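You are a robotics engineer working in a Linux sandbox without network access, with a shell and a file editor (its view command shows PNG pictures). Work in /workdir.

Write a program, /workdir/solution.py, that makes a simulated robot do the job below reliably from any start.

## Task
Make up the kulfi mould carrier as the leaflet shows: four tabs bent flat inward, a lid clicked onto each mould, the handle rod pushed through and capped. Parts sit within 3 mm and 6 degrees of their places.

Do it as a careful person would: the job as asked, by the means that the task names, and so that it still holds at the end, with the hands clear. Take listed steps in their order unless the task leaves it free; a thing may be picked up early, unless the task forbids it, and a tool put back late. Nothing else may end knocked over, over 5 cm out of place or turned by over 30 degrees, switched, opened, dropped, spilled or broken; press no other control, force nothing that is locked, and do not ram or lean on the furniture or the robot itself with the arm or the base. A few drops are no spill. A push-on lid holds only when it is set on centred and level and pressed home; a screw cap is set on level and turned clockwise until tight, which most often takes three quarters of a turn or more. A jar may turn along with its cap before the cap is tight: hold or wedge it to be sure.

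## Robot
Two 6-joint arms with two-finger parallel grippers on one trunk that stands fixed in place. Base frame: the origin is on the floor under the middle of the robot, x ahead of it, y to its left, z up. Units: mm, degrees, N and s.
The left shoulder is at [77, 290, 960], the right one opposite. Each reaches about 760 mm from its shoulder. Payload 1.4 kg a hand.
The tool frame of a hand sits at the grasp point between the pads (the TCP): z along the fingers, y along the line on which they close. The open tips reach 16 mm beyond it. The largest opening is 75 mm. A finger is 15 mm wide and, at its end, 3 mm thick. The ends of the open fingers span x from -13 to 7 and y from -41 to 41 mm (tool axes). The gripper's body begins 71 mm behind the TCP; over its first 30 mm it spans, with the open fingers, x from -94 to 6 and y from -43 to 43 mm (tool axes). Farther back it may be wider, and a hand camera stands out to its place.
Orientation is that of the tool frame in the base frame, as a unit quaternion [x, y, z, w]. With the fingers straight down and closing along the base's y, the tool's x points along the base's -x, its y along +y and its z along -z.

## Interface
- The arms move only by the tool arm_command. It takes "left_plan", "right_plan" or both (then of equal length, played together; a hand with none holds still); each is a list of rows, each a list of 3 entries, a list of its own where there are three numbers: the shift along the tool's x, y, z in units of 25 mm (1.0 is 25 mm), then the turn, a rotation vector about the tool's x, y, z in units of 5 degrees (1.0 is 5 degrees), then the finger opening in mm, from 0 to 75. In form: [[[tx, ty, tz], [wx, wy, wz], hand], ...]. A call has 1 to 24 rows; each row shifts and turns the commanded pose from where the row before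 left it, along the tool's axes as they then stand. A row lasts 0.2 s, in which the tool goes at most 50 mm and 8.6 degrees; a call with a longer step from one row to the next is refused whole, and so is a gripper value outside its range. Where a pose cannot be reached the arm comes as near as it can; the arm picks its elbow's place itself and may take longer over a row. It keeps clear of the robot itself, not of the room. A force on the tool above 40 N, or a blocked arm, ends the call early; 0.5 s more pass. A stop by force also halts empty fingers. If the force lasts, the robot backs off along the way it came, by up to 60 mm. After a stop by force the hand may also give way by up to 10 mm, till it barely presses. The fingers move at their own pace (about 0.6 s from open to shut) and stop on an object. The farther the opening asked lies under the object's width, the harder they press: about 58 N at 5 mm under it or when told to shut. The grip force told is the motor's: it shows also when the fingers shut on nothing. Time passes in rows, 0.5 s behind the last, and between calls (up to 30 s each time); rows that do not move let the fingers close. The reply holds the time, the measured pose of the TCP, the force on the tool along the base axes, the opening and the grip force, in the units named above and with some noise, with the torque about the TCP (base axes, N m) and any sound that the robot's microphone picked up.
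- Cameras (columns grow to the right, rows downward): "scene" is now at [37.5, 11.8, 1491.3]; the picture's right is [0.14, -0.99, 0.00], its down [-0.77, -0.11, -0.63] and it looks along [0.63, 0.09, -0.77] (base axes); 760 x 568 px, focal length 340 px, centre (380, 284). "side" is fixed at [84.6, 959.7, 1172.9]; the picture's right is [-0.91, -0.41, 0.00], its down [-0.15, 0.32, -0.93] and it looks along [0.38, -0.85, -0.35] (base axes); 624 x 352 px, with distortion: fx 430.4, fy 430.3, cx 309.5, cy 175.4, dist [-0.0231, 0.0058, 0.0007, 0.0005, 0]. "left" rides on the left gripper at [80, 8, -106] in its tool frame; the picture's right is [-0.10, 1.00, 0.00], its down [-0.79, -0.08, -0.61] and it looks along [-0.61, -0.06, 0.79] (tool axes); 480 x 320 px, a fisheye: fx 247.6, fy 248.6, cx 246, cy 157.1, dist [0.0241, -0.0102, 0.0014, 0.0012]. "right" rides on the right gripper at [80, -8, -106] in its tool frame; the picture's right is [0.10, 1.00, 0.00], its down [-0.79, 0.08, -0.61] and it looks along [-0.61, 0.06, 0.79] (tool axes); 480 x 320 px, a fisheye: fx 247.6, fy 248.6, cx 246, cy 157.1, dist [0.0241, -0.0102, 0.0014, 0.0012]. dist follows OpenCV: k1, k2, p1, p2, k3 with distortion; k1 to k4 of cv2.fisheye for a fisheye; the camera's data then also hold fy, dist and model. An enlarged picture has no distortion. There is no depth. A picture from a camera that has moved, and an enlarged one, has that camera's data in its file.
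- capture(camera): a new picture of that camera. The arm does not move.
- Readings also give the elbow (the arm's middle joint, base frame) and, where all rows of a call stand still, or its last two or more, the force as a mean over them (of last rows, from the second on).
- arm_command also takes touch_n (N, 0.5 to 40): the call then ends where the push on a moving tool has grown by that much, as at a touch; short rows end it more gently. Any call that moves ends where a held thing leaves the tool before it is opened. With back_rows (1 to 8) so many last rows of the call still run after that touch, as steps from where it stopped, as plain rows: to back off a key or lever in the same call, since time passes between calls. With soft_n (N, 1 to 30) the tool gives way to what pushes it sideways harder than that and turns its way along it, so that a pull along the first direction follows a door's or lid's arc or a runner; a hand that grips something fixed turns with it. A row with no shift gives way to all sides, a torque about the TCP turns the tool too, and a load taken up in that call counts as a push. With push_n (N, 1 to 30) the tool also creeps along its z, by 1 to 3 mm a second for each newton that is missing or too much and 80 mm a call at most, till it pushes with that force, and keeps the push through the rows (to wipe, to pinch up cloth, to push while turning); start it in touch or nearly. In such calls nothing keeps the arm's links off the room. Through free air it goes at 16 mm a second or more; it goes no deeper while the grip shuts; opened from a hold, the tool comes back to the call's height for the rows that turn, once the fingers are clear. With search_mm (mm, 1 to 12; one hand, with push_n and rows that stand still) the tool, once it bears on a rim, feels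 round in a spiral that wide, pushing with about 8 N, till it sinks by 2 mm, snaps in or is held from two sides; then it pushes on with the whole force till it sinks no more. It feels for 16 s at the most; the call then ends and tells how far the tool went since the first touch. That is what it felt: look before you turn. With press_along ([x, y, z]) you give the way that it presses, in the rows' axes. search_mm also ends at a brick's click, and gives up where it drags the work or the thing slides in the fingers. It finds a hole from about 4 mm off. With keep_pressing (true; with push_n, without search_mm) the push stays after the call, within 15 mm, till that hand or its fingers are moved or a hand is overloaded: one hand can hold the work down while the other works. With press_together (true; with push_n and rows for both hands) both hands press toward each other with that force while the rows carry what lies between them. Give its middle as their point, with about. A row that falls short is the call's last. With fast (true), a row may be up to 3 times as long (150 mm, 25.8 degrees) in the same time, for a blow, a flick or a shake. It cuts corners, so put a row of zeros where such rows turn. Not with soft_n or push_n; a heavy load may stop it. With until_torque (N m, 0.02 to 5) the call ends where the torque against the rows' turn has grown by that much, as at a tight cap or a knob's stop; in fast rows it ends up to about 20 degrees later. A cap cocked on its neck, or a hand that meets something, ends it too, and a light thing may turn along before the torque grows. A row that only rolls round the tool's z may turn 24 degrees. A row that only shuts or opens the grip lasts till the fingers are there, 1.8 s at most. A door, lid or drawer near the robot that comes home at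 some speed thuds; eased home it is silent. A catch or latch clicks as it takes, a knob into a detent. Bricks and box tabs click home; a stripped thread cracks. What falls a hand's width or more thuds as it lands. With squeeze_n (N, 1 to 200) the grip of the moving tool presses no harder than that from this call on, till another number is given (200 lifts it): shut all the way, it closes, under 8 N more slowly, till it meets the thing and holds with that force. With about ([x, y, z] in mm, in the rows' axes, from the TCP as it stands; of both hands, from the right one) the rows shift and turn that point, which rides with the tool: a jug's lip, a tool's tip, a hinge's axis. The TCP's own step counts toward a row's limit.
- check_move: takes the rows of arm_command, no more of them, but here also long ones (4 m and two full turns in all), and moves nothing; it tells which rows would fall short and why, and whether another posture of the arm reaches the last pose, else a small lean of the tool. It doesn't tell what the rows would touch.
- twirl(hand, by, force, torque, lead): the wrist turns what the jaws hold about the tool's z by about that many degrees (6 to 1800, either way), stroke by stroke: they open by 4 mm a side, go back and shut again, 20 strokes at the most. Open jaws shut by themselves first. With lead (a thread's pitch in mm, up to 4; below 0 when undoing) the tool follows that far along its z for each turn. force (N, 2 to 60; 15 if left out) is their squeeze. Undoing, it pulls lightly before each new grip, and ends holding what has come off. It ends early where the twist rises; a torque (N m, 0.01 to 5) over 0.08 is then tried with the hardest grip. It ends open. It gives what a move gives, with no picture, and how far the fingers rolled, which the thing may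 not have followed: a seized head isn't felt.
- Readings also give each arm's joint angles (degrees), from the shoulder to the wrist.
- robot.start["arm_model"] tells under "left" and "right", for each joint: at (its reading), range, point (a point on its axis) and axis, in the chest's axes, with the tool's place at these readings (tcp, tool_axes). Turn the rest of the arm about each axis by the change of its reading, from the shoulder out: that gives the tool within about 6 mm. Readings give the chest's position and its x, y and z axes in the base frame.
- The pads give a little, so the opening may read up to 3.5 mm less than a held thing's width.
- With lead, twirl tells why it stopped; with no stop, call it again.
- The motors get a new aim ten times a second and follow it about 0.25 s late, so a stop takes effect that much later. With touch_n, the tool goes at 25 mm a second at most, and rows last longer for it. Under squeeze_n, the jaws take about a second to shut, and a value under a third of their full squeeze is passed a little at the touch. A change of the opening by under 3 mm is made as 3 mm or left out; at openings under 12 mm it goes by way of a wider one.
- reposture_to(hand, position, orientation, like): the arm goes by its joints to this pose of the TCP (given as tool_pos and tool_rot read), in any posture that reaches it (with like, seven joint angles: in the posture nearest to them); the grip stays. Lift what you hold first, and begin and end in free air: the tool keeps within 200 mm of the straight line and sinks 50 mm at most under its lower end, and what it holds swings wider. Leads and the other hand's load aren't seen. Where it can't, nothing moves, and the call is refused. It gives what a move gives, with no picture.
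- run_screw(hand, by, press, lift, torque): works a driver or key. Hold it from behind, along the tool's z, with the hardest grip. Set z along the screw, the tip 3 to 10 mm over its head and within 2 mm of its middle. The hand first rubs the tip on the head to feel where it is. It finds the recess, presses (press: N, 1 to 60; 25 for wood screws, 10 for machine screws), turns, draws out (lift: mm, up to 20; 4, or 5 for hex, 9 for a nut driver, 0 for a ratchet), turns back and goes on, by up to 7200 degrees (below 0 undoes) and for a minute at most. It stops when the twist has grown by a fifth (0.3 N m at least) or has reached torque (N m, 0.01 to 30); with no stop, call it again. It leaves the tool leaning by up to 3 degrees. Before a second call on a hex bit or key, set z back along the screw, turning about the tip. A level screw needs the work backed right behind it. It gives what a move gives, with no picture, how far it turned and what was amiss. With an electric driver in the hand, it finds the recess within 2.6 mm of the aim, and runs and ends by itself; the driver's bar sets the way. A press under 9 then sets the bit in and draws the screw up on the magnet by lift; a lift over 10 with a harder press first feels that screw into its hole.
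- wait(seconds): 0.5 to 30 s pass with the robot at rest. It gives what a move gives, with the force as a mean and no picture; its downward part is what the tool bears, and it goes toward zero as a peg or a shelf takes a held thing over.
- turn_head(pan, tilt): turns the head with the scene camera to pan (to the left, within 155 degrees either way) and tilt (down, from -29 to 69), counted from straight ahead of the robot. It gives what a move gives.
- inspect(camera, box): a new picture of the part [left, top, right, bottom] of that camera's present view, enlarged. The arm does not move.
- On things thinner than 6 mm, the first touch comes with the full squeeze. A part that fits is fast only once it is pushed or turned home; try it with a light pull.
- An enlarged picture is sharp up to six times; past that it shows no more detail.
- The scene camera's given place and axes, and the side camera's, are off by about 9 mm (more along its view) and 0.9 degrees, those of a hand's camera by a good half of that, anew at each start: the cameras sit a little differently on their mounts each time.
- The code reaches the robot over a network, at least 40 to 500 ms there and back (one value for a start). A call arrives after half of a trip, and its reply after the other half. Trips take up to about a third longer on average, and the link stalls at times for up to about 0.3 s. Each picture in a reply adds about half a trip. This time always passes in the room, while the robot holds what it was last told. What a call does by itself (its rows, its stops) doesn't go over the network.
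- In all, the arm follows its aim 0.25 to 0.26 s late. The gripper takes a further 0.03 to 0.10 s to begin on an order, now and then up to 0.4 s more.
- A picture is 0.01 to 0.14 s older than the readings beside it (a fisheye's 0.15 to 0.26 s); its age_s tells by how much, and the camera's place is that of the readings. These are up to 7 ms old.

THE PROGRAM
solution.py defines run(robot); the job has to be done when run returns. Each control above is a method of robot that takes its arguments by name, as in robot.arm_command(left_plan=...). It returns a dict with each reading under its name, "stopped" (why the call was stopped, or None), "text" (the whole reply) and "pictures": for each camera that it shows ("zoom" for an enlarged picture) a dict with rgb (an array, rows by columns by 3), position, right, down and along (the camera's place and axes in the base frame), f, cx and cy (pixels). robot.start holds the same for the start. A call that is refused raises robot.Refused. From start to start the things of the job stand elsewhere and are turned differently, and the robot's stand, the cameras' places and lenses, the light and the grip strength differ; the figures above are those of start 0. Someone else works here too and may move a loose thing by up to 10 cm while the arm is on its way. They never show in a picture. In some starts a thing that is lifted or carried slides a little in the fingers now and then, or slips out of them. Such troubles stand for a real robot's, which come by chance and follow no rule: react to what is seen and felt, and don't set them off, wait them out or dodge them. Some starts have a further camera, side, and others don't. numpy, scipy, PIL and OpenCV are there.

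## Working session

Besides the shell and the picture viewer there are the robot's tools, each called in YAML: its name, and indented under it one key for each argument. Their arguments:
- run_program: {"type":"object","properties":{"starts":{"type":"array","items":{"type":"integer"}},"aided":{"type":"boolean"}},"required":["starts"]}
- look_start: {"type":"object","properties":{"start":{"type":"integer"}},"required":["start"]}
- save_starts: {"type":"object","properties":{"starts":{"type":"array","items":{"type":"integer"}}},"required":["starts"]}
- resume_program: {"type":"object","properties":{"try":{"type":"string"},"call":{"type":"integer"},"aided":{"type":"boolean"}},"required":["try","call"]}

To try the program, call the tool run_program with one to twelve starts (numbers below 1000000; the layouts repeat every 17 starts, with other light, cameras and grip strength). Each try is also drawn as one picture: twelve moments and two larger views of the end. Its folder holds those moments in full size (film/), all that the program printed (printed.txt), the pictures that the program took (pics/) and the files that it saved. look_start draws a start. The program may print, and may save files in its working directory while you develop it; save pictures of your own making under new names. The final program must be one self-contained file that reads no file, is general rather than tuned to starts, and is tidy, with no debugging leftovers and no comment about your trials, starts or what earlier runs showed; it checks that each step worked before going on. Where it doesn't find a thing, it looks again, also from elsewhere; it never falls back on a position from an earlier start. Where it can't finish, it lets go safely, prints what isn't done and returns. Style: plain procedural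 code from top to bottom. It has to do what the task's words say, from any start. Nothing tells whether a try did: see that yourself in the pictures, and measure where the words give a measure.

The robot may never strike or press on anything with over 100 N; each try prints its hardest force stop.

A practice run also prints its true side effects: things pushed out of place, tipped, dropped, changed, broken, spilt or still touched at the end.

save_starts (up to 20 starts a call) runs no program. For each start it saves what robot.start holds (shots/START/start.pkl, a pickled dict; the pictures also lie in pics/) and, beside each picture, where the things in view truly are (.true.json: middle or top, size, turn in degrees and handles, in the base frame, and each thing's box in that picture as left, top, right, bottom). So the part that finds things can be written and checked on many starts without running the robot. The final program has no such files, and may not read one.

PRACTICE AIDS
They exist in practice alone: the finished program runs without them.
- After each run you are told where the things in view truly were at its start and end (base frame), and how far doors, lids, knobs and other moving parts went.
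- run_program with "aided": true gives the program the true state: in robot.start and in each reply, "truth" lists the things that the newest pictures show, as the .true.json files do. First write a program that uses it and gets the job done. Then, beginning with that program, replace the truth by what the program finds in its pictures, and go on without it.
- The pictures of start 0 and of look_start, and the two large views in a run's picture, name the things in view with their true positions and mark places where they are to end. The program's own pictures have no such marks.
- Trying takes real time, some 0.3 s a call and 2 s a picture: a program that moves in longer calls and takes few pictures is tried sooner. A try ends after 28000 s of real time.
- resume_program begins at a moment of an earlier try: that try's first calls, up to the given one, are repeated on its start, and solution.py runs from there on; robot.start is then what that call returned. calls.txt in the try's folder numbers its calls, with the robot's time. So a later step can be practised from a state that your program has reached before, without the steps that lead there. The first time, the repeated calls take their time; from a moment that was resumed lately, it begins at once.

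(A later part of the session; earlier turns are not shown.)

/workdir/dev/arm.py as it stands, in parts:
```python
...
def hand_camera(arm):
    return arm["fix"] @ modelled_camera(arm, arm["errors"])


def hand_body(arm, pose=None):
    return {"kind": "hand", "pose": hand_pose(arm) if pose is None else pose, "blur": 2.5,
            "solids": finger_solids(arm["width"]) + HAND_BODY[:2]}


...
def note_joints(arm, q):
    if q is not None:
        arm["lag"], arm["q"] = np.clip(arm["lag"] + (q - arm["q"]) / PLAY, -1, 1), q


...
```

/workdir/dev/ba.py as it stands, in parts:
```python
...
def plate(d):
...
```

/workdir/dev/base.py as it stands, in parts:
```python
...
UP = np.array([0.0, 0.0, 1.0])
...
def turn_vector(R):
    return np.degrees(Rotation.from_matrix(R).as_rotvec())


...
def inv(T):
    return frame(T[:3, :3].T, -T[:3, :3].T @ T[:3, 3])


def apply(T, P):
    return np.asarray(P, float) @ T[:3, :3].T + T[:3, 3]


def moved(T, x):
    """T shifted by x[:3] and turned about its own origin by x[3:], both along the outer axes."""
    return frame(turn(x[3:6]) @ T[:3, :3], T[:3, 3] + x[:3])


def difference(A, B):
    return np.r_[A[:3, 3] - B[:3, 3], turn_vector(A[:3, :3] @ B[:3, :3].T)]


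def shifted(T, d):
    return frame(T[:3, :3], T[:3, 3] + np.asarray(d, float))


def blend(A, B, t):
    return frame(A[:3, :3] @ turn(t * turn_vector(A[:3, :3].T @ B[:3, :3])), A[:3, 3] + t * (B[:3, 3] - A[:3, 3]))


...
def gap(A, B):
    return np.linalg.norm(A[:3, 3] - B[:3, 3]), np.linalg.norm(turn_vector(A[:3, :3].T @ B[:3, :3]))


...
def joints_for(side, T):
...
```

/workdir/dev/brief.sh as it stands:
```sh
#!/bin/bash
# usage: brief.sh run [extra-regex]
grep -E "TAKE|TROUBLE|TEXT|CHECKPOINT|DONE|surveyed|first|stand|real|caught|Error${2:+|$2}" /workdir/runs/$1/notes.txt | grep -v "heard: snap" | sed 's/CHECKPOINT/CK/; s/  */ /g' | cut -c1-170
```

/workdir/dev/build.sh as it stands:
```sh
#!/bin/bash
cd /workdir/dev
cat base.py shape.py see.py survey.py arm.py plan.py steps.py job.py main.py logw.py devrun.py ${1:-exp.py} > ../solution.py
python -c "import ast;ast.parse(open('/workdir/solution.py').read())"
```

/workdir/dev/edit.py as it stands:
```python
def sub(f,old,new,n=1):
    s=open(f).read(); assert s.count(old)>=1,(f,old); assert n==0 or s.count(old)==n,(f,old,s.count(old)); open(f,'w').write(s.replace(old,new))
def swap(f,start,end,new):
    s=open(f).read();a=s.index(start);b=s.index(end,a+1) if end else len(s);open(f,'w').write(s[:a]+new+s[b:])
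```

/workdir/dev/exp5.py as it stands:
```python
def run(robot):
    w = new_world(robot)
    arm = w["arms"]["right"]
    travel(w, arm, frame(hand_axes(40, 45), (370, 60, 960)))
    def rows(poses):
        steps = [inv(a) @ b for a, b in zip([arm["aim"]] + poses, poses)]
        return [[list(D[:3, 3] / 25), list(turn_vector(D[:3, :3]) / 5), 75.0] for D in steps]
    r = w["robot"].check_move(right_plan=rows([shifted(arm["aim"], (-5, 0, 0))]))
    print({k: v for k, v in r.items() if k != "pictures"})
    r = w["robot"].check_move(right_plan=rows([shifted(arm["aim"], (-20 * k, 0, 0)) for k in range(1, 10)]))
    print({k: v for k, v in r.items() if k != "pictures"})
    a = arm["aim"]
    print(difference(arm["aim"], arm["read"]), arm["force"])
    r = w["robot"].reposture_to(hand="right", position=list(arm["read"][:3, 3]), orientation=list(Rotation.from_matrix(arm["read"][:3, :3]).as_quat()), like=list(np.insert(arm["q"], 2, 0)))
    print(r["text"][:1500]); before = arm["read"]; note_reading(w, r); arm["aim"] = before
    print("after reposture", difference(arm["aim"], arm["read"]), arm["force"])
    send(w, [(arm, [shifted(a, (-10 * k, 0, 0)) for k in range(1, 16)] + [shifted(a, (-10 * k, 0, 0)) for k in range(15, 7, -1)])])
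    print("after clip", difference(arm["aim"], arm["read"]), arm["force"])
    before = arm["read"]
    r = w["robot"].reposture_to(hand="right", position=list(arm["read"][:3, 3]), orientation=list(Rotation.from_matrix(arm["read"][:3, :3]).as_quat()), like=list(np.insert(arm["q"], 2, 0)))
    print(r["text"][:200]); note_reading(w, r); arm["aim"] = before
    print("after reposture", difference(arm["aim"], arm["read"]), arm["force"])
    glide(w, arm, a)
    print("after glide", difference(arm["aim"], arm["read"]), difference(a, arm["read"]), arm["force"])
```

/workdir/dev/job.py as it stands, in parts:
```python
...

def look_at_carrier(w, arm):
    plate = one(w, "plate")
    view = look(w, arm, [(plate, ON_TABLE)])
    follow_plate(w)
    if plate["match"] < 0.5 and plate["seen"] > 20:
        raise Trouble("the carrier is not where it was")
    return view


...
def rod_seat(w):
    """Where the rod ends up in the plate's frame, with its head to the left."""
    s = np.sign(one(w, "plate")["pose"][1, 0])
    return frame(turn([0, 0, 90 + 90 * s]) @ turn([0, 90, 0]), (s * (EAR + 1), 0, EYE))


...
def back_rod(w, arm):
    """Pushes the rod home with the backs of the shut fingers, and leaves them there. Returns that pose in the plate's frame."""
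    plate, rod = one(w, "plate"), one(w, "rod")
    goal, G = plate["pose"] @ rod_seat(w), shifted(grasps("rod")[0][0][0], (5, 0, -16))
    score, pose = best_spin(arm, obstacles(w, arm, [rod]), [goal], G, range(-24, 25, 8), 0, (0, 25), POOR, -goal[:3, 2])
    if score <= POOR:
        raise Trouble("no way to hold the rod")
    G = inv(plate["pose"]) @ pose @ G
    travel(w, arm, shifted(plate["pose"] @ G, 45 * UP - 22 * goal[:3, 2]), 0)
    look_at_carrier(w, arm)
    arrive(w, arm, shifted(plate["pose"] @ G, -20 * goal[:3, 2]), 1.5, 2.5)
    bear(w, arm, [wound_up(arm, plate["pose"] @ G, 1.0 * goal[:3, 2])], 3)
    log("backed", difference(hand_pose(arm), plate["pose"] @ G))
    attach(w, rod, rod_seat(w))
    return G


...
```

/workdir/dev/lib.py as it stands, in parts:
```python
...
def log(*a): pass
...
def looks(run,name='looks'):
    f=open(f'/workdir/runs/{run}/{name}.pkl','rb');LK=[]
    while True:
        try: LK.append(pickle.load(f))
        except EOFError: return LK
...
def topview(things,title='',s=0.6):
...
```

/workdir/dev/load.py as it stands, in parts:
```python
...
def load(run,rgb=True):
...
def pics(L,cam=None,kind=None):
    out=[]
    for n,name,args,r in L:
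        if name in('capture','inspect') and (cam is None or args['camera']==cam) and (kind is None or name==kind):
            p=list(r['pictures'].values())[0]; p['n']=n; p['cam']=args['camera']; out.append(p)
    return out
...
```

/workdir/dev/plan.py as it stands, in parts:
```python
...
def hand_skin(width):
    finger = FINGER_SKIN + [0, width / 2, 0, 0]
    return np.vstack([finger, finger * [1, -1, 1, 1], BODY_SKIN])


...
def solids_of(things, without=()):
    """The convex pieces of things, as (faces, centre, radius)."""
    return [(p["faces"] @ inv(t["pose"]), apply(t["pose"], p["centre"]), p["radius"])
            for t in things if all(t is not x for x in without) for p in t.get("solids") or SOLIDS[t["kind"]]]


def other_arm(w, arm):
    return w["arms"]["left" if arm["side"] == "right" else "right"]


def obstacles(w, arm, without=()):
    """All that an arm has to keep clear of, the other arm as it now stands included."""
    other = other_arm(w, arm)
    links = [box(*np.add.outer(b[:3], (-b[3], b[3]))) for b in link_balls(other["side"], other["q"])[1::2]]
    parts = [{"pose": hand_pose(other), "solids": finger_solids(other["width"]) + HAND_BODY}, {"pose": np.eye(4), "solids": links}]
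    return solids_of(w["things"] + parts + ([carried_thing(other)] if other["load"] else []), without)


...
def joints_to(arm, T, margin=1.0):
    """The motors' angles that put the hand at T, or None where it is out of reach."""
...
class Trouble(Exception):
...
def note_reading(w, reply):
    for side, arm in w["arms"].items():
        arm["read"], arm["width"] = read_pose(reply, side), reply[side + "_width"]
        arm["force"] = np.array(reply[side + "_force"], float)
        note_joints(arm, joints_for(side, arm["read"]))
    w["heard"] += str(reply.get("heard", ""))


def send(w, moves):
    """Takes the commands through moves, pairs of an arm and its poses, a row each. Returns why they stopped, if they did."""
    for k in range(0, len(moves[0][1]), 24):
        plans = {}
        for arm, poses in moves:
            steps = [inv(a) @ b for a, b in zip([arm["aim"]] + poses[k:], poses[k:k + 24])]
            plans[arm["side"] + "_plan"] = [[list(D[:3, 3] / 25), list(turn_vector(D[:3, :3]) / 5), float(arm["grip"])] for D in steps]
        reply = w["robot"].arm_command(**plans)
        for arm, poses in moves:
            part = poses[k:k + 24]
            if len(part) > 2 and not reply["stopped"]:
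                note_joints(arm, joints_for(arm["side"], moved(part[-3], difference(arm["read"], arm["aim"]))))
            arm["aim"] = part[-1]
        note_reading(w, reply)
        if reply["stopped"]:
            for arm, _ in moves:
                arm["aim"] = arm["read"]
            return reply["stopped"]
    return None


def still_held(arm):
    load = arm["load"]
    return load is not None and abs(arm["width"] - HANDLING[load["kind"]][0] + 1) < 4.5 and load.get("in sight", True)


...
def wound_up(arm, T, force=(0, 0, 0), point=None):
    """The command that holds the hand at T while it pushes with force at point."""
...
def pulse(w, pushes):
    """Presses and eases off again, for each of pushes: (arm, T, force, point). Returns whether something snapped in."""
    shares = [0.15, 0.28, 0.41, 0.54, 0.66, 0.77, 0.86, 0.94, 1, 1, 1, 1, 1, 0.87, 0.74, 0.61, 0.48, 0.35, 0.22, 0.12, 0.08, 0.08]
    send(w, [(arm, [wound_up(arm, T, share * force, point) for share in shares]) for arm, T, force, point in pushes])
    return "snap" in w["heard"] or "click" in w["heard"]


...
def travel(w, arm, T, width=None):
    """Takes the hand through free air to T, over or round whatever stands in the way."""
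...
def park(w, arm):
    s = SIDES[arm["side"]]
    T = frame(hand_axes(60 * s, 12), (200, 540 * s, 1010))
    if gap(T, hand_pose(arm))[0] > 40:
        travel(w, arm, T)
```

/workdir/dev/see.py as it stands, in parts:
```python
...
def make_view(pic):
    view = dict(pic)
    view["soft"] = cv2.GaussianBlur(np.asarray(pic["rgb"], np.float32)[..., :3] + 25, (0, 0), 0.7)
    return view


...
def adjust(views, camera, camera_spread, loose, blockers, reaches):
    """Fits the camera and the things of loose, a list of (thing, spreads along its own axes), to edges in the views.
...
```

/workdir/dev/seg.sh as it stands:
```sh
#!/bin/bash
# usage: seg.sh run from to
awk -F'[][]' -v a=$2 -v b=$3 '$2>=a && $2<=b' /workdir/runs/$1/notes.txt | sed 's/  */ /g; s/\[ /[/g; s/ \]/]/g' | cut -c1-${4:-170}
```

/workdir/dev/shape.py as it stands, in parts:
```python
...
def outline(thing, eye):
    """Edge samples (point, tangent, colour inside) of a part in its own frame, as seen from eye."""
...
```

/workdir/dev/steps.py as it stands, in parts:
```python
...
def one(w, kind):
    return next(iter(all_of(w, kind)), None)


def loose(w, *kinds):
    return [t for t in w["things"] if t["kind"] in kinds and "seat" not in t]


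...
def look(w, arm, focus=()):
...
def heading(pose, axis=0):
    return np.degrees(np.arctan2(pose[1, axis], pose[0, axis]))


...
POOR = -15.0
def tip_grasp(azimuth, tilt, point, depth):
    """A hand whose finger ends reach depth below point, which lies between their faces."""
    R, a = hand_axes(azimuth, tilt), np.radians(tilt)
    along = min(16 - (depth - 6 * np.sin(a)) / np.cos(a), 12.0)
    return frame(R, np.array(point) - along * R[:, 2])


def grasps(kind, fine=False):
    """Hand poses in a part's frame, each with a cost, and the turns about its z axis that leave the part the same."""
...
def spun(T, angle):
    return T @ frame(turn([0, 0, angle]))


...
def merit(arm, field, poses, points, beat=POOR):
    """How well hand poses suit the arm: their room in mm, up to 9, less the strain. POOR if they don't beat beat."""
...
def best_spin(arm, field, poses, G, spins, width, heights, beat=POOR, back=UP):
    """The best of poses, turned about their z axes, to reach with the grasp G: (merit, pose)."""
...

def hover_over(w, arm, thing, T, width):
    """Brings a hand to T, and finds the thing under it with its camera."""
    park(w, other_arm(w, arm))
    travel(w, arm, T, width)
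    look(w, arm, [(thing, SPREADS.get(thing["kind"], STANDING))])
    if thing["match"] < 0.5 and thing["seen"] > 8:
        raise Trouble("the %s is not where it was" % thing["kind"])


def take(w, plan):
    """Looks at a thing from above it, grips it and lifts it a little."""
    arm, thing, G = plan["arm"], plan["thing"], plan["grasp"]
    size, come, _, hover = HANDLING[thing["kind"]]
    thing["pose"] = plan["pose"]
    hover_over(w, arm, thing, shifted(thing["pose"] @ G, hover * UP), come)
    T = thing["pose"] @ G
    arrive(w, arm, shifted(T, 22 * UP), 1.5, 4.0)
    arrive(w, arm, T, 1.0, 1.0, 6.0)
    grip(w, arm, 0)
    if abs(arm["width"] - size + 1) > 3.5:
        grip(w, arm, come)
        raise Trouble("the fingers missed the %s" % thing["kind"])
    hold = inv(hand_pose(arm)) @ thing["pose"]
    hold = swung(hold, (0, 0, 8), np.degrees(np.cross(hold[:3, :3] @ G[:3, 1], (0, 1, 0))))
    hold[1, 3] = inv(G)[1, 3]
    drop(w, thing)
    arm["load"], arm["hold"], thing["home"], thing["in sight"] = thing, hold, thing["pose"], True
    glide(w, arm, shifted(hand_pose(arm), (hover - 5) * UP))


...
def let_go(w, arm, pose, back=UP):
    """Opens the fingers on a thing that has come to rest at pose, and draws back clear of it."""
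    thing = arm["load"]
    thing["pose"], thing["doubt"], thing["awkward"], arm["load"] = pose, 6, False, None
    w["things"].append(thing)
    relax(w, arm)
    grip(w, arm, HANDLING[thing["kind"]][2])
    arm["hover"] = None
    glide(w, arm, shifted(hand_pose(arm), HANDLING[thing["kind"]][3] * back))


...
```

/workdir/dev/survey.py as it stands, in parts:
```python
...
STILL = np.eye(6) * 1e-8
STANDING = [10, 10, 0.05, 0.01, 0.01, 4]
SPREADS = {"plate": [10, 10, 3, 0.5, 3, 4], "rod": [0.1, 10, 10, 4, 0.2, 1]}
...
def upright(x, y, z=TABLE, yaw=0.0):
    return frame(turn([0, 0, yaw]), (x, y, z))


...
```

run_program:
  starts: [0]

```text
start 0: the program crashed; ended at 6 s after 4 calls; force stops 0; side effects: none; picture: runs/029_start0/film.png
truly, at the start (base frame, mm): carrier pan middle [515.0, 152.0, 786.0], turned -85.0 degrees; hole plate middle [533.0, 449.0, 824.0], turned -80.0 degrees; kulfi mould middle [665.0, -43.0, 803.0], turned -152.0 degrees; kulfi mould middle [682.0, -267.0, 803.0], turned 155.0 degrees; kulfi mould middle [685.0, -152.0, 803.0], turned 31.0 degrees; kulfi mould middle [479.0, -215.0, 803.0], turned 88.0 degrees; kulfi mould middle [565.0, -282.0, 803.0], turned 5.0 degrees; kulfi mould middle [438.0, -303.0, 803.0], turned 137.0 degrees; handle rod middle [407.0, 461.0, 780.0], turned -173.0 degrees; mould lid middle [392.0, 136.0, 766.0], turned -150.0 degrees; mould lid middle [381.0, 23.0, 766.0], turned 64.0 degrees; mould lid middle [417.0, -220.0, 766.0], turned -94.0 degrees; mould lid middle [467.0, -2.0, 766.0], turned -176.0 degrees; mould lid middle [482.0, -116.0, 766.0], turned -93.0 degrees; mould lid middle [408.0, -129.0, 766.0], turned -166.0 degrees; rod cap middle [611.0, 218.0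, 768.0], turned 0.0 degrees
truly, at the end (base frame, mm): carrier pan middle [515.0, 152.0, 786.0], turned -85.0 degrees; hole plate middle [533.0, 449.0, 824.0], turned -80.0 degrees; kulfi mould middle [665.0, -43.0, 803.0], turned -152.0 degrees; kulfi mould middle [682.0, -267.0, 803.0], turned 155.0 degrees; kulfi mould middle [685.0, -152.0, 803.0], turned 31.0 degrees; kulfi mould middle [479.0, -215.0, 803.0], turned 88.0 degrees; kulfi mould middle [565.0, -282.0, 803.0], turned 5.0 degrees; kulfi mould middle [438.0, -303.0, 803.0], turned 137.0 degrees; handle rod middle [407.0, 461.0, 780.0], turned -173.0 degrees; mould lid middle [392.0, 136.0, 766.0], turned -150.0 degrees; mould lid middle [381.0, 23.0, 766.0], turned 64.0 degrees; mould lid middle [417.0, -220.0, 766.0], turned -94.0 degrees; mould lid middle [467.0, -2.0, 766.0], turned -176.0 degrees; mould lid middle [482.0, -116.0, 766.0], turned -93.0 degrees; mould lid middle [408.0, -129.0, 766.0], turned -166.0 degrees; rod cap middle [611.0, 218.0, 768.0], turned 0.0 degrees
{'stopped': None, 'text': 'every row is in reach', 'every row is in reach': ''}
{'stopped': None, 'text': 'every row is in reach', 'every row is in reach': ''}
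[-20.    38.9    7.5    4.3    0.16   8.13] [  1.7 -12.7  -2.9]
Traceback (most recent call last):
  File "solution.py", line 2476, in run
    r = w["robot"].reposture_to(hand="right", position=list(arm["read"][:3, 3]), orientation=list(Rotation.from_matrix(arm["read"][:3, :3]).as_quat()), like=list(np.insert(arm["q"], 2, 0)))
  File "solution.py", line 2331, in call
    r = getattr(self.robot, name)(**args)
Refused: it found no way there; nothing moved
```

```bash
cd /workdir/dev; sed -i 's/    travel(w, arm, frame(hand_axes(40, 45), (370, 60, 960)))/    park(w, w["arms"]["left"]); travel(w, arm, frame(hand_axes(40, 45), (370, 60, 960)))/; s/(-20 \* k, 0, 0)) for k in range(1, 10)/(-20 * k, 0, 0)) for k in range(1, 16)/; s/(-10 \* k, 0, 0)) for k in range(1, 16)\] + \[shifted(a, (-10 \* k, 0, 0)) for k in range(15, 7, -1)/(-15 * k, 0, 0)) for k in range(1, 16)] + [shifted(a, (-15 * k, 0, 0)) for k in range(15, 7, -1)/' exp5.py; ./build.sh exp5.py
```

```text
(no output)
```

run_program:
  starts: [0]

```text
start 0: the program ran to its end; ended at 21 s after 8 calls; force stops 0; side effects: none; picture: runs/030_start0/film.png
truly, at the start (base frame, mm): carrier pan middle [515.0, 152.0, 786.0], turned -85.0 degrees; hole plate middle [533.0, 449.0, 824.0], turned -80.0 degrees; kulfi mould middle [665.0, -43.0, 803.0], turned -152.0 degrees; kulfi mould middle [682.0, -267.0, 803.0], turned 155.0 degrees; kulfi mould middle [685.0, -152.0, 803.0], turned 31.0 degrees; kulfi mould middle [479.0, -215.0, 803.0], turned 88.0 degrees; kulfi mould middle [565.0, -282.0, 803.0], turned 5.0 degrees; kulfi mould middle [438.0, -303.0, 803.0], turned 137.0 degrees; handle rod middle [407.0, 461.0, 780.0], turned -173.0 degrees; mould lid middle [392.0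, 136.0, 766.0], turned -150.0 degrees; mould lid middle [381.0, 23.0, 766.0], turned 64.0 degrees; mould lid middle [417.0, -220.0, 766.0], turned -94.0 degrees; mould lid middle [467.0, -2.0, 766.0], turned -176.0 degrees; mould lid middle [482.0, -116.0, 766.0], turned -93.0 degrees; mould lid middle [408.0, -129.0, 766.0], turned -166.0 degrees; rod cap middle [611.0, 218.0, 768.0], turned 0.0 degrees
truly, at the end (base frame, mm): carrier pan middle [515.0, 152.0, 786.0], turned -85.0 degrees; hole plate middle [533.0, 449.0, 824.0], turned -80.0 degrees; kulfi mould middle [665.0, -43.0, 803.0], turned -152.0 degrees; kulfi mould middle [682.0, -267.0, 803.0], turned 155.0 degrees; kulfi mould middle [685.0, -152.0, 803.0], turned 31.0 degrees; kulfi mould middle [479.0, -215.0, 803.0], turned 88.0 degrees; kulfi mould middle [565.0, -282.0, 803.0], turned 5.0 degrees; kulfi mould middle [438.0, -303.0, 803.0], turned 137.0 degrees; handle rod middle [407.0, 461.0, 780.0], turned -173.0 degrees; mould lid middle [392.0, 136.0, 766.0], turned -150.0 degrees; mould lid middle [381.0, 23.0, 766.0], turned 64.0 degrees; mould lid middle [417.0, -220.0, 766.0], turned -94.0 degrees; mould lid middle [467.0, -2.0, 766.0], turned -176.0 degrees; mould lid middle [482.0, -116.0, 766.0], turned -93.0 degrees; mould lid middle [408.0, -129.0, 766.0], turned -166.0 degrees; rod cap middle [611.0, 218.0, 768.0], turned 0.0 degrees
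{'stopped': None, 'text': 'every row is in reach', 'every row is in reach': ''}
{'stopped': None, 'text': "right hand would fall short: row 15 (row 15: the arm would meet the robot's body; short by 21.0 mm and 0.0 degrees; no clear posture reaches the last pose from here; it does with the tool turned by [-1.0, 13.0, 7.0] degrees about the base axes)", 'right hand would fall short': "row 15 (row 15: the arm would meet the robot's body; short by 21.0 mm and 0.0 degrees; no clear posture reaches the last pose from here; it does with the tool turned by [-1.0, 13.0, 7.0] degrees about the base axes)"}
[ 0.4  -0.9  -2.1  -0.03  0.31 -0.21] [ 0.2 -0.2  0.8]
time: 10.8
left_tool_pos: [200.2, 538.6, 1010.2]
left_tool_rot: [-0.497, 0.861, 0.053, 0.089]
left_force: [0.3, 0.4, 0.5]
left_ft_torque: [0.05, 0.0, 0.01]
left_width: 74.9
left_finger_force: 0.1
left_joint angles: [-59.5, 0.0, 0.0, 96.9, 71.3, 90.2, 0.5]
left_elbow: [70.0, 317.0, 1224.0]
right_tool_pos: [369.3, 60.4, 961.8]
right_tool_rot: [-0.318, 0.867, 0.13, 0.361]
right_force: [-0.3, -1.5, -1.9]
right_ft_torque: [0.03, -0.03, -0.01]
right_width: 74.9
right_finger_force: 0.1
right_joint angles: [51.5, 15.5, 0.0, 100.0, 19.9, 98.1, 7.8]
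right_elbow: [116.1, -229.1, 1214.1]
chest position: [0.0, 0.2, 960.1]
chest axes: [[1.0, 0.0, 0.0], [0.0, 1.0, 0.0], [0.0, 0.0, 1.0]]
head pan, tilt: [8.1, 50.7]
after reposture [ 0.3   0.5   0.3   0.14 -0.06  0.03] [-0.3 -1.5 -1.9]
after clip [1.7  1.3  0.2  0.28 0.27 0.03] [-1.5 -1.9 -1.1]
time: 17.1
left_tool_pos: [200.2, 538.6, 1010.2]
left_tool_rot: [-0.497, 0.861, 0.053, 0.089]
left_force: [0.5, 1.1, 0.1]
left_ft_torque: [0.01, 0.02, 0.05]
left_width: 74.9
left_finger_force: 0.0
lef
after reposture [ 0.1   0.1  -0.1  -0.05  0.14 -0.02] [-0.1  0.8  0.4]
after glide [ 1.42 -0.7  -1.6  -0.33  0.05  0.24] [ 0.5  -0.1  -1.5  -0.28 -0.1   0.39] [-2.  -1.9 -0.9]
```

```bash
cd /workdir/dev; python - <<'E'
from edit import *
swap('plan.py','def send(w, moves):','def still_held','''def cut_to_rows(moves):
    """The same moves, pairs of an arm and its poses, with more poses wherever a step is too long for a row."""
    steps = [list(zip([arm["aim"]] + poses, poses)) for arm, poses in moves]
    counts = np.max([[int(max(np.array(gap(a, b)) / (46, 8))) + 1 for a, b in some] for some in steps], axis=0)
    return [(arm, [blend(a, b, (k + 1) / n) for (a, b), n in zip(some, counts) for k in range(n)]) for (arm, _), some in zip(moves, steps)]


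def plans_for(moves):
    plans = {}
    for arm, poses in moves:
        steps = [inv(a) @ b for a, b in zip([arm["aim"]] + poses, poses)]
        plans[arm["side"] + "_plan"] = [[list(D[:3, 3] / 25), list(turn_vector(D[:3, :3]) / 5), float(arm["grip"])] for D in steps]
    return plans


def in_reach(w, moves):
    return "short" not in w["robot"].check_move(**plans_for([(arm, poses[:24]) for arm, poses in cut_to_rows(moves)]))["text"]


def regain_aim(w, arm):
    """Sets the command to where the hand is, after rows that fell short have left it unknown."""
    arm["aim"] = arm["read"]
    note_reading(w, w["robot"].reposture_to(hand=arm["side"], position=list(arm["read"][:3, 3]), like=list(np.insert(arm["q"], 2, 0)),
                                            orientation=list(Rotation.from_matrix(arm["read"][:3, :3]).as_quat())))


def send(w, moves):
    """Takes the commands through moves, a row for each pose. Returns why they stopped, if they did."""
    moves = cut_to_rows(moves)
    for k in range(0, len(moves[0][1]), 24):
        part = [(arm, poses[k:k + 24]) for arm, poses in moves]
        reply = w["robot"].arm_command(**plans_for(part))
        for arm, poses in part:
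            if len(poses) > 2 and not reply["stopped"]:
                note_joints(arm, joints_for(arm["side"], moved(poses[-3], difference(arm["read"], arm["aim"]))))
            arm["aim"] = poses[-1]
        note_reading(w, reply)
        for arm, _ in moves:
            if reply["stopped"]:
                arm["aim"] = arm["read"]
            elif arm["side"] + " hand out of reach" in reply["text"]:
                regain_aim(w, arm)
        if reply["stopped"] or "out of reach" in reply["text"]:
            return reply["stopped"] or "out of reach"
    return None


''')
swap('plan.py','    send(w, [(arm, [wound_up(arm, T, share * force, point) for share in shares]) for arm, T, force, point in pushes])','    return "snap"','''    for part in (1, 0.88, 0.76, 0.64, 0.52):
        moves = [(arm, [wound_up(arm, T, part * share * force, point) for share in shares]) for arm, T, force, point in pushes]
        if in_reach(w, moves):
            log("pulse", part)
            send(w, moves)
            break
''')
E
cat lib.py; cat > t50.py <<'E'
from lib import *
import glob
for run in sys.argv[1:]:
    f=glob.glob(f'/workdir/runs/{run}/ck_pushrod*.pkl') or glob.glob(f'/workdir/runs/{run}/ck_presslids*.pkl')
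    if not f: continue
    w=pickle.load(open(f[0],'rb'));arm=w['arms']['left'];plate=one(w,'plate');arm['fix']=np.eye(4)
    goal, G = plate["pose"] @ rod_seat(w), shifted(grasps("rod")[0][0][0], (5, 0, -16))
    print(run,goal[:3,3],heading(plate['pose']))
    for gi in range(3):
      G=shifted(grasps("rod")[0][gi][0], (5, 0, -16))
      for a in (-24,0,24):
        T=spun(goal,a)@G
        print('  ',gi,a,T[:3,2],T[:3,0],*[None if (q:=joints_for('left',shifted(T,h*UP-b*goal[:3,2]))) is None else q.round() for h,b in ((0,0),(45,22))])
E
python t50.py 028_start24 028_start28
```

```text
import sys; sys.path.insert(0,'/workdir/dev')
import os,time
from load import *
for _m in ('base','shape','see','survey','arm','plan','steps','job','main'):
    _f=f'/workdir/dev/{_m}.py'
    if os.path.exists(_f): exec(compile(open(_f).read(),_f,'exec'))
def draw(view,camera,things,blockers=None,up=1,col=(255,0,255)):
    img=cv2.resize(view['rgb'],None,fx=up,fy=up,interpolation=cv2.INTER_CUBIC)
    for t in things:
        M=visible_outline(t,camera[:3,3],things if blockers is None else blockers)
        if not len(M): continue
        uv,n,g,ok=project(view,camera,M,None)
        for u,v in (uv[ok]+0.5)*up-0.5:
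            img[int(round(v)),int(round(u))]=col
    return img
RUNS={k:f'005_start{k}' for k in (1,2,3,4,5,6,9,10,13,14,15,16)}
def truth(L):
    N={'carrier pan':'pan','hole plate':'plate','kulfi mould':'mould','handle rod':'rod','mould lid':'lid','rod cap':'cap'}
    best=max((x[3]['truth'] for x in L if x[3].get('truth')),key=len)
    return [dict(t,kind=N[t['name']]) for t in best if t['name'] in N]
def bestq(r,s):
    from scipy.optimize import least_squares
    P=read_pose(r,s);q0=read_joints(r,s)
    def f(q):
        d=difference(link_frames(s,q)[-1],P)
        return np.r_[d[:3]/0.06,d[3:]/0.06,(q-q0)/0.05]
    return least_squares(f,q0).x
def jac(s,q):
    T=link_frames(s,q)[-1]
    return np.array([difference(link_frames(s,q+0.01*e)[-1],T)/0.01 for e in np.eye(6)]).T
def log(*a): pass
def fake_world(things=()):
    st=pickle.load(open('/workdir/shots/0/start.pkl','rb'))
    class R: start=st
    w=new_world(R);w['things']=list(things)
    for side,arm in w['arms'].items():
        s=SIDES[side];arm['q']=joints_for(side,frame(hand_axes(60*s,12),(200,540*s,1010)))
    w['head']=frame(None,(37,11,1491))
    return w
def fake_carrier(x,y,yaw=90):
    w=fake_world([{'kind':'pan','pose':upright(x,y,TABLE,yaw)},{'kind':'plate','pose':upright(x,y,TABLE+DECK,yaw)}])
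    join_plate(w);return w
def looks(run,name='looks'):
    f=open(f'/workdir/runs/{run}/{name}.pkl','rb');LK=[]
    while True:
        try: LK.append(pickle.load(f))
        except EOFError: return LK
def scatter(series,xl,yl,size=(420,300),title=''):
    im=np.full((size[1],size[0],3),255,np.uint8)
    f=lambda x,y:(int((x-xl[0])/(xl[1]-xl[0])*size[0]),int((yl[1]-y)/(yl[1]-yl[0])*size[1]))
    st=10**np.floor(np.log10(yl[1]-yl[0]))/2
    for y in np.arange(np.ceil(yl[0]/st)*st,yl[1],st):
        cv2.line(im,f(xl[0],y),f(xl[1],y),(200,200,200) if abs(y)>1e-9 else (0,0,0));cv2.putText(im,'%g'%round(y,3),f(xl[0],y),0,0.35,(0,0,0))
    cv2.line(im,f(0,yl[0]),f(0,yl[1]),(0,0,0));cv2.rectangle(im,(0,0),(size[0]-1,size[1]-1),(0,0,0));cv2.putText(im,title,(60,14),0,0.5,(0,0,0))
    for X,Y,c,r in series:
        for x,y in zip(X,Y): cv2.circle(im,f(x,y),r,c,-1)
    return im
def topview(things,title='',s=0.6):
    im=np.full((int(540*s),int(1250*s),3),255,np.uint8)
    px=lambda x,y:(int((760-y)*s),int((810-x)*s))
    for x in (300,400,500,600,700): cv2.line(im,px(x,760),px(x,-490),(225,225,225));cv2.putText(im,str(x),px(x,760),0,0.35,(0,0,0))
    for y in range(-400,701,100): cv2.line(im,px(280,y),px(810,y),(225,225,225) if y else (160,160,160))
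    for t in things:
        for p in t.get('solids') or SOLIDS[t['kind']]:
            P=np.array([px(*c[:2]) for c in apply(t['pose'],p['corners'])])
            col={'mould':(90,90,90),'lid':(230,170,0),'cap':(255,0,0),'rod':(255,0,0),'plate':(0,0,255),'pan':(0,0,0)}.get(t['kind'],(150,110,60))
            H=cv2.convexHull(P)
            cv2.fillPoly(im,[H],col) if t['kind'] in('mould','lid','cap') else cv2.polylines(im,[H],True,col)
    cv2.putText(im,str(title),(30,16),0,0.6,(0,0,0),1);cv2.rectangle(im,(0,0),(im.shape[1]-1,im.shape[0]-1),(0,0,0));return im
028_start24 [410.68 244.1  894.13] -90.96486896628244
   0 -24 [-0.41  0.   -0.91] [-0.02 -1.    0.  ] [-1. 43. 68. 92. 91. 88.] [ -4.  43.  59. 102.  92.  85.]
   0 0 [ 0. -0. -1.] [-0.02 -1.    0.  ] [ -2.  20. 100.  60.  90.  87.] [-5. 18. 92. 70. 90. 84.]
   0 24 [ 0.41 -0.01 -0.91] [-0.02 -1.    0.  ] [ -2.   1. 128.  27.  88.  87.] [ -7.  -2. 120.  38.  87.  83.]
   1 -24 [-0.39  0.21 -0.89] [-0.1  -0.98 -0.19] [  4.  44.  66.  95. 101.  93.] [  1.  43.  57. 104. 102.  90.]
   1 0 [ 0.    0.2  -0.98] [-0.02 -0.98 -0.2 ] [  4.  20.  99.  62. 102.  93.] [  1.  18.  91.  71. 102.  90.]
   1 24 [ 0.4   0.2  -0.89] [ 0.07 -0.98 -0.19] [  5.  -0. 127.  30. 104.  94.] [  1.  -4. 120.  39. 102.  90.]
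   2 -24 [-0.36  0.41 -0.84] [-0.18 -0.91 -0.37] [  9.  46.  64.  97. 110.  98.] [  6.  44.  56. 106. 112.  95.]
   2 0 [ 0.01  0.4  -0.91] [-0.01 -0.91 -0.4 ] [ 10.  22.  97.  66. 113. 100.] [  7.  19.  90.  74. 114.  97.]
   2 24 [ 0.38  0.4  -0.84] [ 0.15 -0.92 -0.37] [ 13.   2. 125.  34. 118. 102.] [  8.  -2. 119.  43. 117.  98.]
028_start28 [407.15 207.08 894.32] -89.20137171368283
   0 -24 [-0.41 -0.   -0.91] [ 0.01 -1.   -0.  ] [ 4. 42. 70. 92. 88. 94.] [  1.  41.  62. 101.  90.  91.]
   0 0 [-0.  0. -1.] [ 0.01 -1.   -0.  ] [  5.  19. 101.  60.  90.  95.] [ 1. 17. 94. 70. 90. 92.]
   0 24 [ 0.41  0.01 -0.91] [ 0.01 -1.   -0.  ] [  6.  -0. 129.  28.  93.  96.] [  1.  -4. 122.  38.  91.  92.]
   1 -24 [-0.4   0.2  -0.89] [-0.07 -0.98 -0.19] [ 9. 44. 65. 96. 98. 99.] [  6.  43.  57. 105.  99.  96.]
   1 0 [-0.    0.21 -0.98] [ 0.01 -0.98 -0.21] [ 11.  20.  98.  64. 102. 102.] [  7.  18.  91.  73. 102.  98.]
   1 24 [ 0.39  0.22 -0.89] [ 0.1  -0.98 -0.19] [ 13.   1. 126.  33. 108. 104.] [  9.  -3. 119.  42. 106.  99.]
   2 -24 [-0.38  0.4  -0.83] [-0.15 -0.91 -0.37] [ 14.  48.  60. 101. 108. 104.] [ 11.  46.  53. 109. 109. 101.]
   2 0 [-0.01  0.41 -0.91] [ 0.01 -0.91 -0.41] [ 16.  24.  93.  70. 113. 109.] [ 13.  21.  88.  78. 113. 105.]
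   2 24 [ 0.37  0.41 -0.83] [ 0.18 -0.91 -0.37] [ 21.   5. 121.  40. 121. 113.] [ 16.   0. 116.  48. 120. 108.]
```

```bash
cd /workdir/dev; python - <<'E'
from edit import *
# B
swap('job.py','    score, pose = best_spin(arm, obstacles(w, arm, [rod]), [goal], G, range(-24, 25, 8)','    look_at_carrier(w, arm)','''    field, ways = obstacles(w, arm, [rod]), [(0, 0, 0), -22 * goal[:3, 2], 45 * UP - 22 * goal[:3, 2]]
    merits = {a: merit(arm, field, [shifted(spun(goal, a) @ G, d) for d in ways], hand_skin(0)) for a in range(-32, 33, 8)}
    spin = max(merits, key=lambda a: merits[a] - abs(a) / 16 * (merits[a] > POOR))
    if merits[spin] <= POOR:
        raise Trouble("no way to hold the rod")
    G = spun(rod_seat(w), spin) @ G
    travel(w, arm, shifted(plate["pose"] @ G, ways[-1]), 0)
''')
E
./brief.sh 028_start27 | tail -22 | head -14; cat ov.py
```

```text
[643] TROUBLE the lid is not where it was ['wrapped', 'press_lids', 'next_carry', 'clear_away', 'take', 'take', 'hover_over']
[651] surveyed {}
[652] CK surveyagain 1166.60_209.6_201.8
[652] TAKE right lid [ 691. -146. 760.] tilt 45 merit -12.8 [ 436. -180. 760.]
[655] TROUBLE the lid is not where it was ['wrapped', 'press_lids', 'next_carry', 'clear_away', 'take', 'take', 'hover_over']
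[662] surveyed {}
[663] CK surveyagain 1185.80_209.6_202.0
[663] TAKE right lid [ 691. -146. 760.] tilt 45 merit -12.8 [ 436. -180. 760.]
[666] TROUBLE the lid is not where it was ['wrapped', 'press_lids', 'next_carry', 'clear_away', 'take', 'take', 'hover_over']
[674] surveyed {}
[675] CK surveyagain 1206.40_209.6_200.0
[675] TAKE right lid [ 691. -146. 760.] tilt 45 merit -12.8 [ 436. -180. 760.]
[678] TROUBLE the lid is not where it was ['wrapped', 'press_lids', 'next_carry', 'clear_away', 'take', 'take', 'hover_over']
[686] surveyed {}
from lib import *
# usage: ov.py run cols up n n n ...  overlays of hand looks
run=sys.argv[1];L=load(run);P={p['n']:p for p in pics(L)};ims=[];up=float(sys.argv[3]);want=[int(a) for a in sys.argv[4:]]
for n,arm,things,focus in looks(run):
    if n not in want: continue
    v=make_view(P[n]);cam=arm['fix']@modelled_camera(arm,arm['errors'])
    T=[t for t in things if t['kind'] not in('leaflet','beam','stand','cradle') and 'seat' not in t]+([carried_thing(arm)] if arm['load'] else [])
    ims.append(draw(v,cam,T,things+[hand_body(arm)],up)[:int(230*up)])
grid(ims,'a.png',int(sys.argv[2]))
```

```bash
cd /workdir/dev; ./seg.sh 028_start27 652 667 200; python ov.py 028_start27 2 1.5 655 666
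```

```text
[652] CHECKPOINT surveyagain 1166.60_209.6_201.8
[652] TAKE right lid [691. -146. 760.] tilt 45 merit -12.8 [436. -180. 760.]
[655] look r 0.99/78 [0.06 0.06 -0.31 -0.02 0.04 0.01] | lid 0.39/38 [-4.06 -1.24 -0. 0. -0. -0.]
[655] TROUBLE the lid is not where it was ['wrapped', 'press_lids', 'next_carry', 'clear_away', 'take', 'take', 'hover_over']
[662] head | plate 0.91/193 [0.03 -0. -0.02 -0. -0. 0.]
[662] seat lid True 1.00/54 [-1.81 0.45 -0.]
[662] seat lid True 1.00/54 [-1.17 -0.25 0.]
[662] seat lid True 1.00/54 [-0.41 0.21 -0.]
[662] seat lid True 1.00/54 [1.46 -0.18 -0.]
[662] seat lid True 1.00/54 [0.2 -1.51 -0.01]
[662] seat mould True 1.00/40 [0.78 -1.07 0.01]
[662] surveyed {}
[663] CHECKPOINT surveyagain 1185.80_209.6_202.0
[663] TAKE right lid [691. -146. 760.] tilt 45 merit -12.8 [436. -180. 760.]
[666] look r 0.99/80 [0.24 -0.27 -0.29 -0.01 0.03 -0.01] | lid 0.44/39 [-3.68 -1.33 -0. 0. -0. 0.]
[666] TROUBLE the lid is not where it was ['wrapped', 'press_lids', 'next_carry', 'clear_away', 'take', 'take', 'hover_over']
```

View /workdir/dev/a.png

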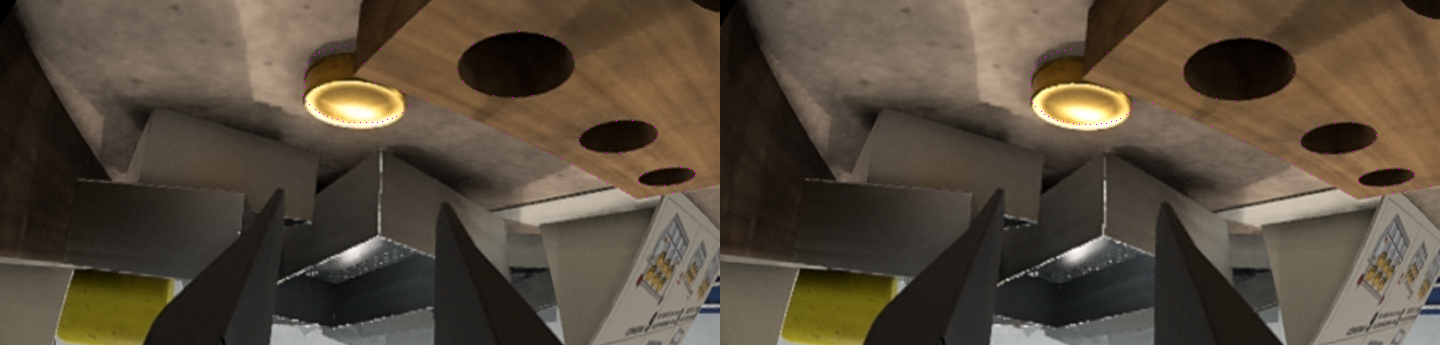

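```bash
cd /workdir/dev; python - <<'E'
from edit import *
swap('steps.py','def hover_over(','def take(','''def fit_despite_glare(w, arm, view, thing, pose):
    """Fits a round thing again from pose by edges of any colour, since glare can bleach its rim."""
    camera, blockers = hand_camera(arm), [t for t in w["things"] if t is not thing] + [hand_body(arm)]
    plain = dict(thing, pose=pose)
    plain["outline"] = outline(plain, camera[:3, 3]) * (np.arange(9) < 6)
    adjust([view], camera, STILL, [(plain, STANDING)], blockers, (4, 3, 2, 1.5, 1))
    log("glare %.2f" % plain["match"], (plain["pose"] - pose)[:3, 3])
    if plain["match"] > max(thing["match"] + 0.15, 0.6) and gap(plain["pose"], pose)[0] < 6:
        thing["pose"], thing["match"] = plain["pose"], plain["match"]


def hover_over(w, arm, thing, T, width):
    """Brings a hand to T, and finds the thing under it with its camera. After two vain tries the head's view of it has to do."""
    park(w, other_arm(w, arm))
    travel(w, arm, T, width)
    pose = thing["pose"]
    view = look(w, arm, [(thing, SPREADS.get(thing["kind"], STANDING))])
    if thing["match"] < 0.7 and thing["kind"] in ("lid", "cap"):
        fit_despite_glare(w, arm, view, thing, pose)
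    if thing["match"] < 0.5 and thing["seen"] > 8:
        thing["pose"], thing["unseen"] = pose, thing.get("unseen", 0) + 1
        if thing["unseen"] < 3:
            raise Trouble("the %s is not where it was" % thing["kind"])


''')
sub('steps.py','''thing["pose"], thing["doubt"], thing["awkward"], arm["load"] = pose, 6, False, None
''','''thing.update(pose=pose, doubt=6, awkward=False, unseen=0)
    arm["load"] = None
''')
E
cat t44.py; cat > t51.py <<'E'
from lib import *
L=load('028_start27');P={p['n']:p for p in pics(L)}
def log(*a): print(*a)
for n,arm,things,focus in looks('028_start27'):
    if focus and focus[0]['kind'] in('lid','cap') and (focus[0]['match']<0.9):
        t=[t for t in things if t['kind']==focus[0]['kind'] and gap(t['pose'],focus[0]['pose'])[0]<1][0]
        pose=t['pose'] if t['match']>0.5 else upright(691,-146)
        print(n,t['kind'],'%.2f'%t['match'],t['pose'][:3,3]);fit_despite_glare({'things':things},arm,make_view(P[n]),t,pose)
E
python t51.py; grep -o "mould lid middle \[69[^]]*\]" /workdir/runs/028_start27/*.txt | head -2; ls /workdir/runs/028_start27 | head -30
```

```text
from lib import *
np.set_printoptions(precision=2,suppress=True,linewidth=150)
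w=pickle.load(open('/workdir/runs/027_start30/ck_surveyagain_890.80_213.0_188.4.pkl','rb'))
lid=loose(w,'lid')[0]
for arm in w['arms'].values():
    arm['fix']=np.eye(4);t=time.time();p=plan_drag(w,arm,lid);print(time.time()-t,p['merit'],p.get('way'),p.get('pose'))
    if p['merit']>POOR:
        l2=dict(lid,pose=shifted(lid['pose'],p['way']));w2=dict(w,things=[t for t in w['things'] if t is not lid]);print(plan_carry(w2,arm,l2,[])['merit'],joints_to(arm,p['pose']))
416 lid 0.81 [ 373.33 -299.91  760.  ]
436 lid 0.61 [ 458.75 -100.94  760.  ]
468 lid 0.76 [ 397.23 -203.04  760.  ]
532 lid 0.33 [ 688.17 -147.2   760.  ]
543 lid 0.34 [ 687.68 -146.77  760.  ]
554 lid 0.45 [ 687.17 -147.34  760.  ]
565 lid 0.41 [ 688.88 -146.7   760.  ]
576 lid 0.36 [ 687.38 -147.12  760.  ]
587 lid 0.34 [ 687.45 -146.67  760.  ]
598 lid 0.33 [ 687.36 -147.9   760.  ]
609 lid 0.41 [ 688.08 -146.79  760.  ]
620 lid 0.37 [ 686.21 -147.64  760.  ]
631 lid 0.37 [ 687.14 -147.32  760.  ]
643 lid 0.42 [ 687.12 -147.43  760.  ]
655 lid 0.39 [ 686.84 -147.34  760.  ]
666 lid 0.44 [ 687.24 -147.47  760.  ]
678 lid 0.36 [ 687.16 -146.59  760.  ]
690 lid 0.38 [ 687.5  -146.86  760.  ]
702 lid 0.37 [ 687.36 -148.03  760.  ]
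calls.txt
ck_fitplate_236.00_402.0_206.0.pkl
ck_getready_77.00_212.7_208.0.pkl
ck_placepan_200.90_403.0_205.8.pkl
ck_setmoulds_698.00_207.9_202.4.pkl
ck_surveyagain_1010.00_209.9_202.1.pkl
ck_surveyagain_1029.10_209.9_202.5.pkl
ck_surveyagain_1048.00_209.8_203.0.pkl
ck_surveyagain_1067.30_209.7_201.9.pkl
ck_surveyagain_1086.80_209.7_201.2.pkl
ck_surveyagain_1106.40_209.7_201.3.pkl
ck_surveyagain_1125.90_209.7_203.2.pkl
ck_surveyagain_1146.30_209.6_201.9.pkl
ck_surveyagain_1166.60_209.6_201.8.pkl
ck_surveyagain_1185.80_209.6_202.0.pkl
ck_surveyagain_1206.40_209.6_200.0.pkl
ck_surveyagain_1226.80_209.6_200.1.pkl
ck_surveyagain_1247.30_209.7_199.2.pkl
ck_surveyagain_475.60_209.2_202.0.pkl
ck_surveyagain_971.30_210.0_203.8.pkl
ck_surveyagain_990.70_210.0_205.0.pkl
film
film.png
heads.pkl
log.pkl
looks.pkl
notes.txt
pics
printed.txt
solution.py
```

```bash
cd /workdir/dev; sed -i 's/^def log(\*a): print(\*a)/import lib; lib.log=print/' t51.py; python t51.py | paste - - | head -12; python - <<'E'
import json,glob
t=json.load(open('/workdir/shots/10/pics/000_scene.true.json'))
print([x.get('middle') for x in (t if isinstance(t,list) else t['things']) if 'lid' in x['name']])
E
```

```text
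416 lid 0.81 [ 373.33 -299.91  760.  ]	glare 0.81 [-0.01  0.    0.  ]
436 lid 0.61 [ 458.75 -100.94  760.  ]	glare 0.96 [0.21 0.   0.  ]
468 lid 0.76 [ 397.23 -203.04  760.  ]	glare 0.81 [ 0.05 -0.01  0.  ]
532 lid 0.33 [ 688.17 -147.2   760.  ]	glare 0.83 [ 2.82 -0.17  0.  ]
543 lid 0.34 [ 687.68 -146.77  760.  ]	glare 0.85 [2.28 0.15 0.  ]
554 lid 0.45 [ 687.17 -147.34  760.  ]	glare 0.85 [2.31 0.43 0.  ]
565 lid 0.41 [ 688.88 -146.7   760.  ]	glare 0.85 [3.16 0.13 0.  ]
576 lid 0.36 [ 687.38 -147.12  760.  ]	glare 0.85 [2.01 0.02 0.  ]
587 lid 0.34 [ 687.45 -146.67  760.  ]	glare 0.93 [2.22 0.22 0.  ]
598 lid 0.33 [ 687.36 -147.9   760.  ]	glare 0.95 [ 2.21 -0.08  0.  ]
609 lid 0.41 [ 688.08 -146.79  760.  ]	glare 0.83 [ 2.66 -0.06  0.  ]
620 lid 0.37 [ 686.21 -147.64  760.  ]	glare 0.93 [ 1.4  -0.05  0.  ]
[None, None, None, None, None, None]
```

```bash
cd /workdir/dev; python - <<'E'
import json,glob
t=json.load(open('/workdir/shots/10/pics/000_scene.true.json'))
print([x for x in (t if isinstance(t,list) else t['things']) if 'lid' in x['name']][:6])
E
cat > t52.py <<'E'
from lib import *
np.set_printoptions(precision=2,suppress=True,linewidth=150)
w=pickle.load(open('/workdir/runs/027_start30/ck_surveyagain_890.80_213.0_188.4.pkl','rb'))
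lid=loose(w,'lid')[0];print(lid['pose'][:3,3])
Image.fromarray(topview(w['things'])).save('a.png')
for arm in w['arms'].values():
    arm['fix']=np.eye(4);field=solids_of(w['things'],[lid])
    for back in (0,4,8,12,16):
      for op in (60,52):
        best=(POOR,None,None)
        for t in range(30,55,2):
            G=shifted(tip_grasp(0,t,(0,0,8),6.5),(-back,0,0))
            s,p=best_spin(arm,field,[lid['pose']],G,range(0,360,3),op,(0,15,45),best[0])
            if s>best[0]: best=(s,t,p@G)
        print(arm['side'],back,op,'%.1f'%best[0],best[1],'' if best[2] is None else (heading(best[2],2).round(),joints_to(arm,best[2]).round()))
print(tip_grasp(0,48,(0,0,8),6.5), apply(tip_grasp(0,48,(0,0,8),6.5),[(6,0,16),(-5.3,0,16)]))
E
python t52.py
```

```text
[{'name': 'mould lid', 'centre': [383.0, 53.0, 766.0], 'size': [46.0, 46.0, 12.0], 'yaw': -97.0, 'tilt': 0, 'foot_top_z': [760.0, 772.0], 'box': [407, 281, 427, 300]}, {'name': 'mould lid', 'centre': [380.0, -124.0, 766.0], 'size': [46.0, 46.0, 12.0], 'yaw': 82.0, 'tilt': 0, 'foot_top_z': [760.0, 772.0], 'box': [480, 304, 502, 324]}, {'name': 'mould lid', 'centre': [400.0, -205.0, 766.0], 'size': [46.0, 46.0, 12.0], 'yaw': 116.0, 'tilt': 0, 'foot_top_z': [760.0, 772.0], 'box': [518, 307, 540, 327]}, {'name': 'mould lid', 'centre': [576.0, 59.0, 766.0], 'size': [46.0, 46.0, 12.0], 'yaw': 92.0, 'tilt': 0, 'foot_top_z': [760.0, 772.0], 'box': [426, 219, 443, 236]}, {'name': 'mould lid', 'centre': [693.0, -149.0, 766.0], 'size': [46.0, 46.0, 12.0], 'yaw': 82.0, 'tilt': 0, 'foot_top_z': [760.0, 772.0], 'box': [511, 206, 530, 222]}, {'name': 'mould lid', 'centre': [461.0, -103.0, 766.0], 'size': [46.0, 46.0, 12.0], 'yaw': -139.0, 'tilt': 0, 'foot_top_z': [760.0, 772.0], 'box': [478, 272, 498, 291]}]
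[707.92  98.51 760.  ]
left 0 60 -15.0 None 
left 0 52 -15.0 None 
left 4 60 -15.0 None 
left 4 52 -15.0 None 
left 8 60 -15.0 None 
left 8 52 -2.7 48 (np.float64(-3.0), array([ 21.,  80.,  31.,  23., 102.,   8.]))
left 12 60 -4.7 48 (np.float64(-0.0), array([ 22.,  79.,  33.,  23., 104.,  11.]))
left 12 52 -1.9 48 (np.float64(-3.0), array([ 21.,  78.,  36.,  20., 102.,   8.]))
left 16 60 -1.9 48 (np.float64(-0.0), array([ 22.,  77.,  37.,  20., 104.,  11.]))
left 16 52 0.5 46 (np.float64(-3.0), array([ 21.,  79.,  32.,  25., 101.,   9.]))
right 0 60 -15.0 None 
right 0 52 -15.0 None 
right 4 60 -15.0 None 
right 4 52 -15.0 None 
right 8 60 -15.0 None 
right 8 52 -15.0 None 
right 12 60 -15.0 None 
right 12 52 -15.0 None 
right 16 60 -15.0 None 
right 16 52 -15.0 None 
[[-0.67  0.    0.74 -8.92]
 [ 0.    1.    0.    0.  ]
 [-0.74  0.   -0.67 16.03]
 [ 0.    0.    0.    1.  ]] [[-1.04  0.    0.86]
 [ 6.52  0.    9.26]]
```

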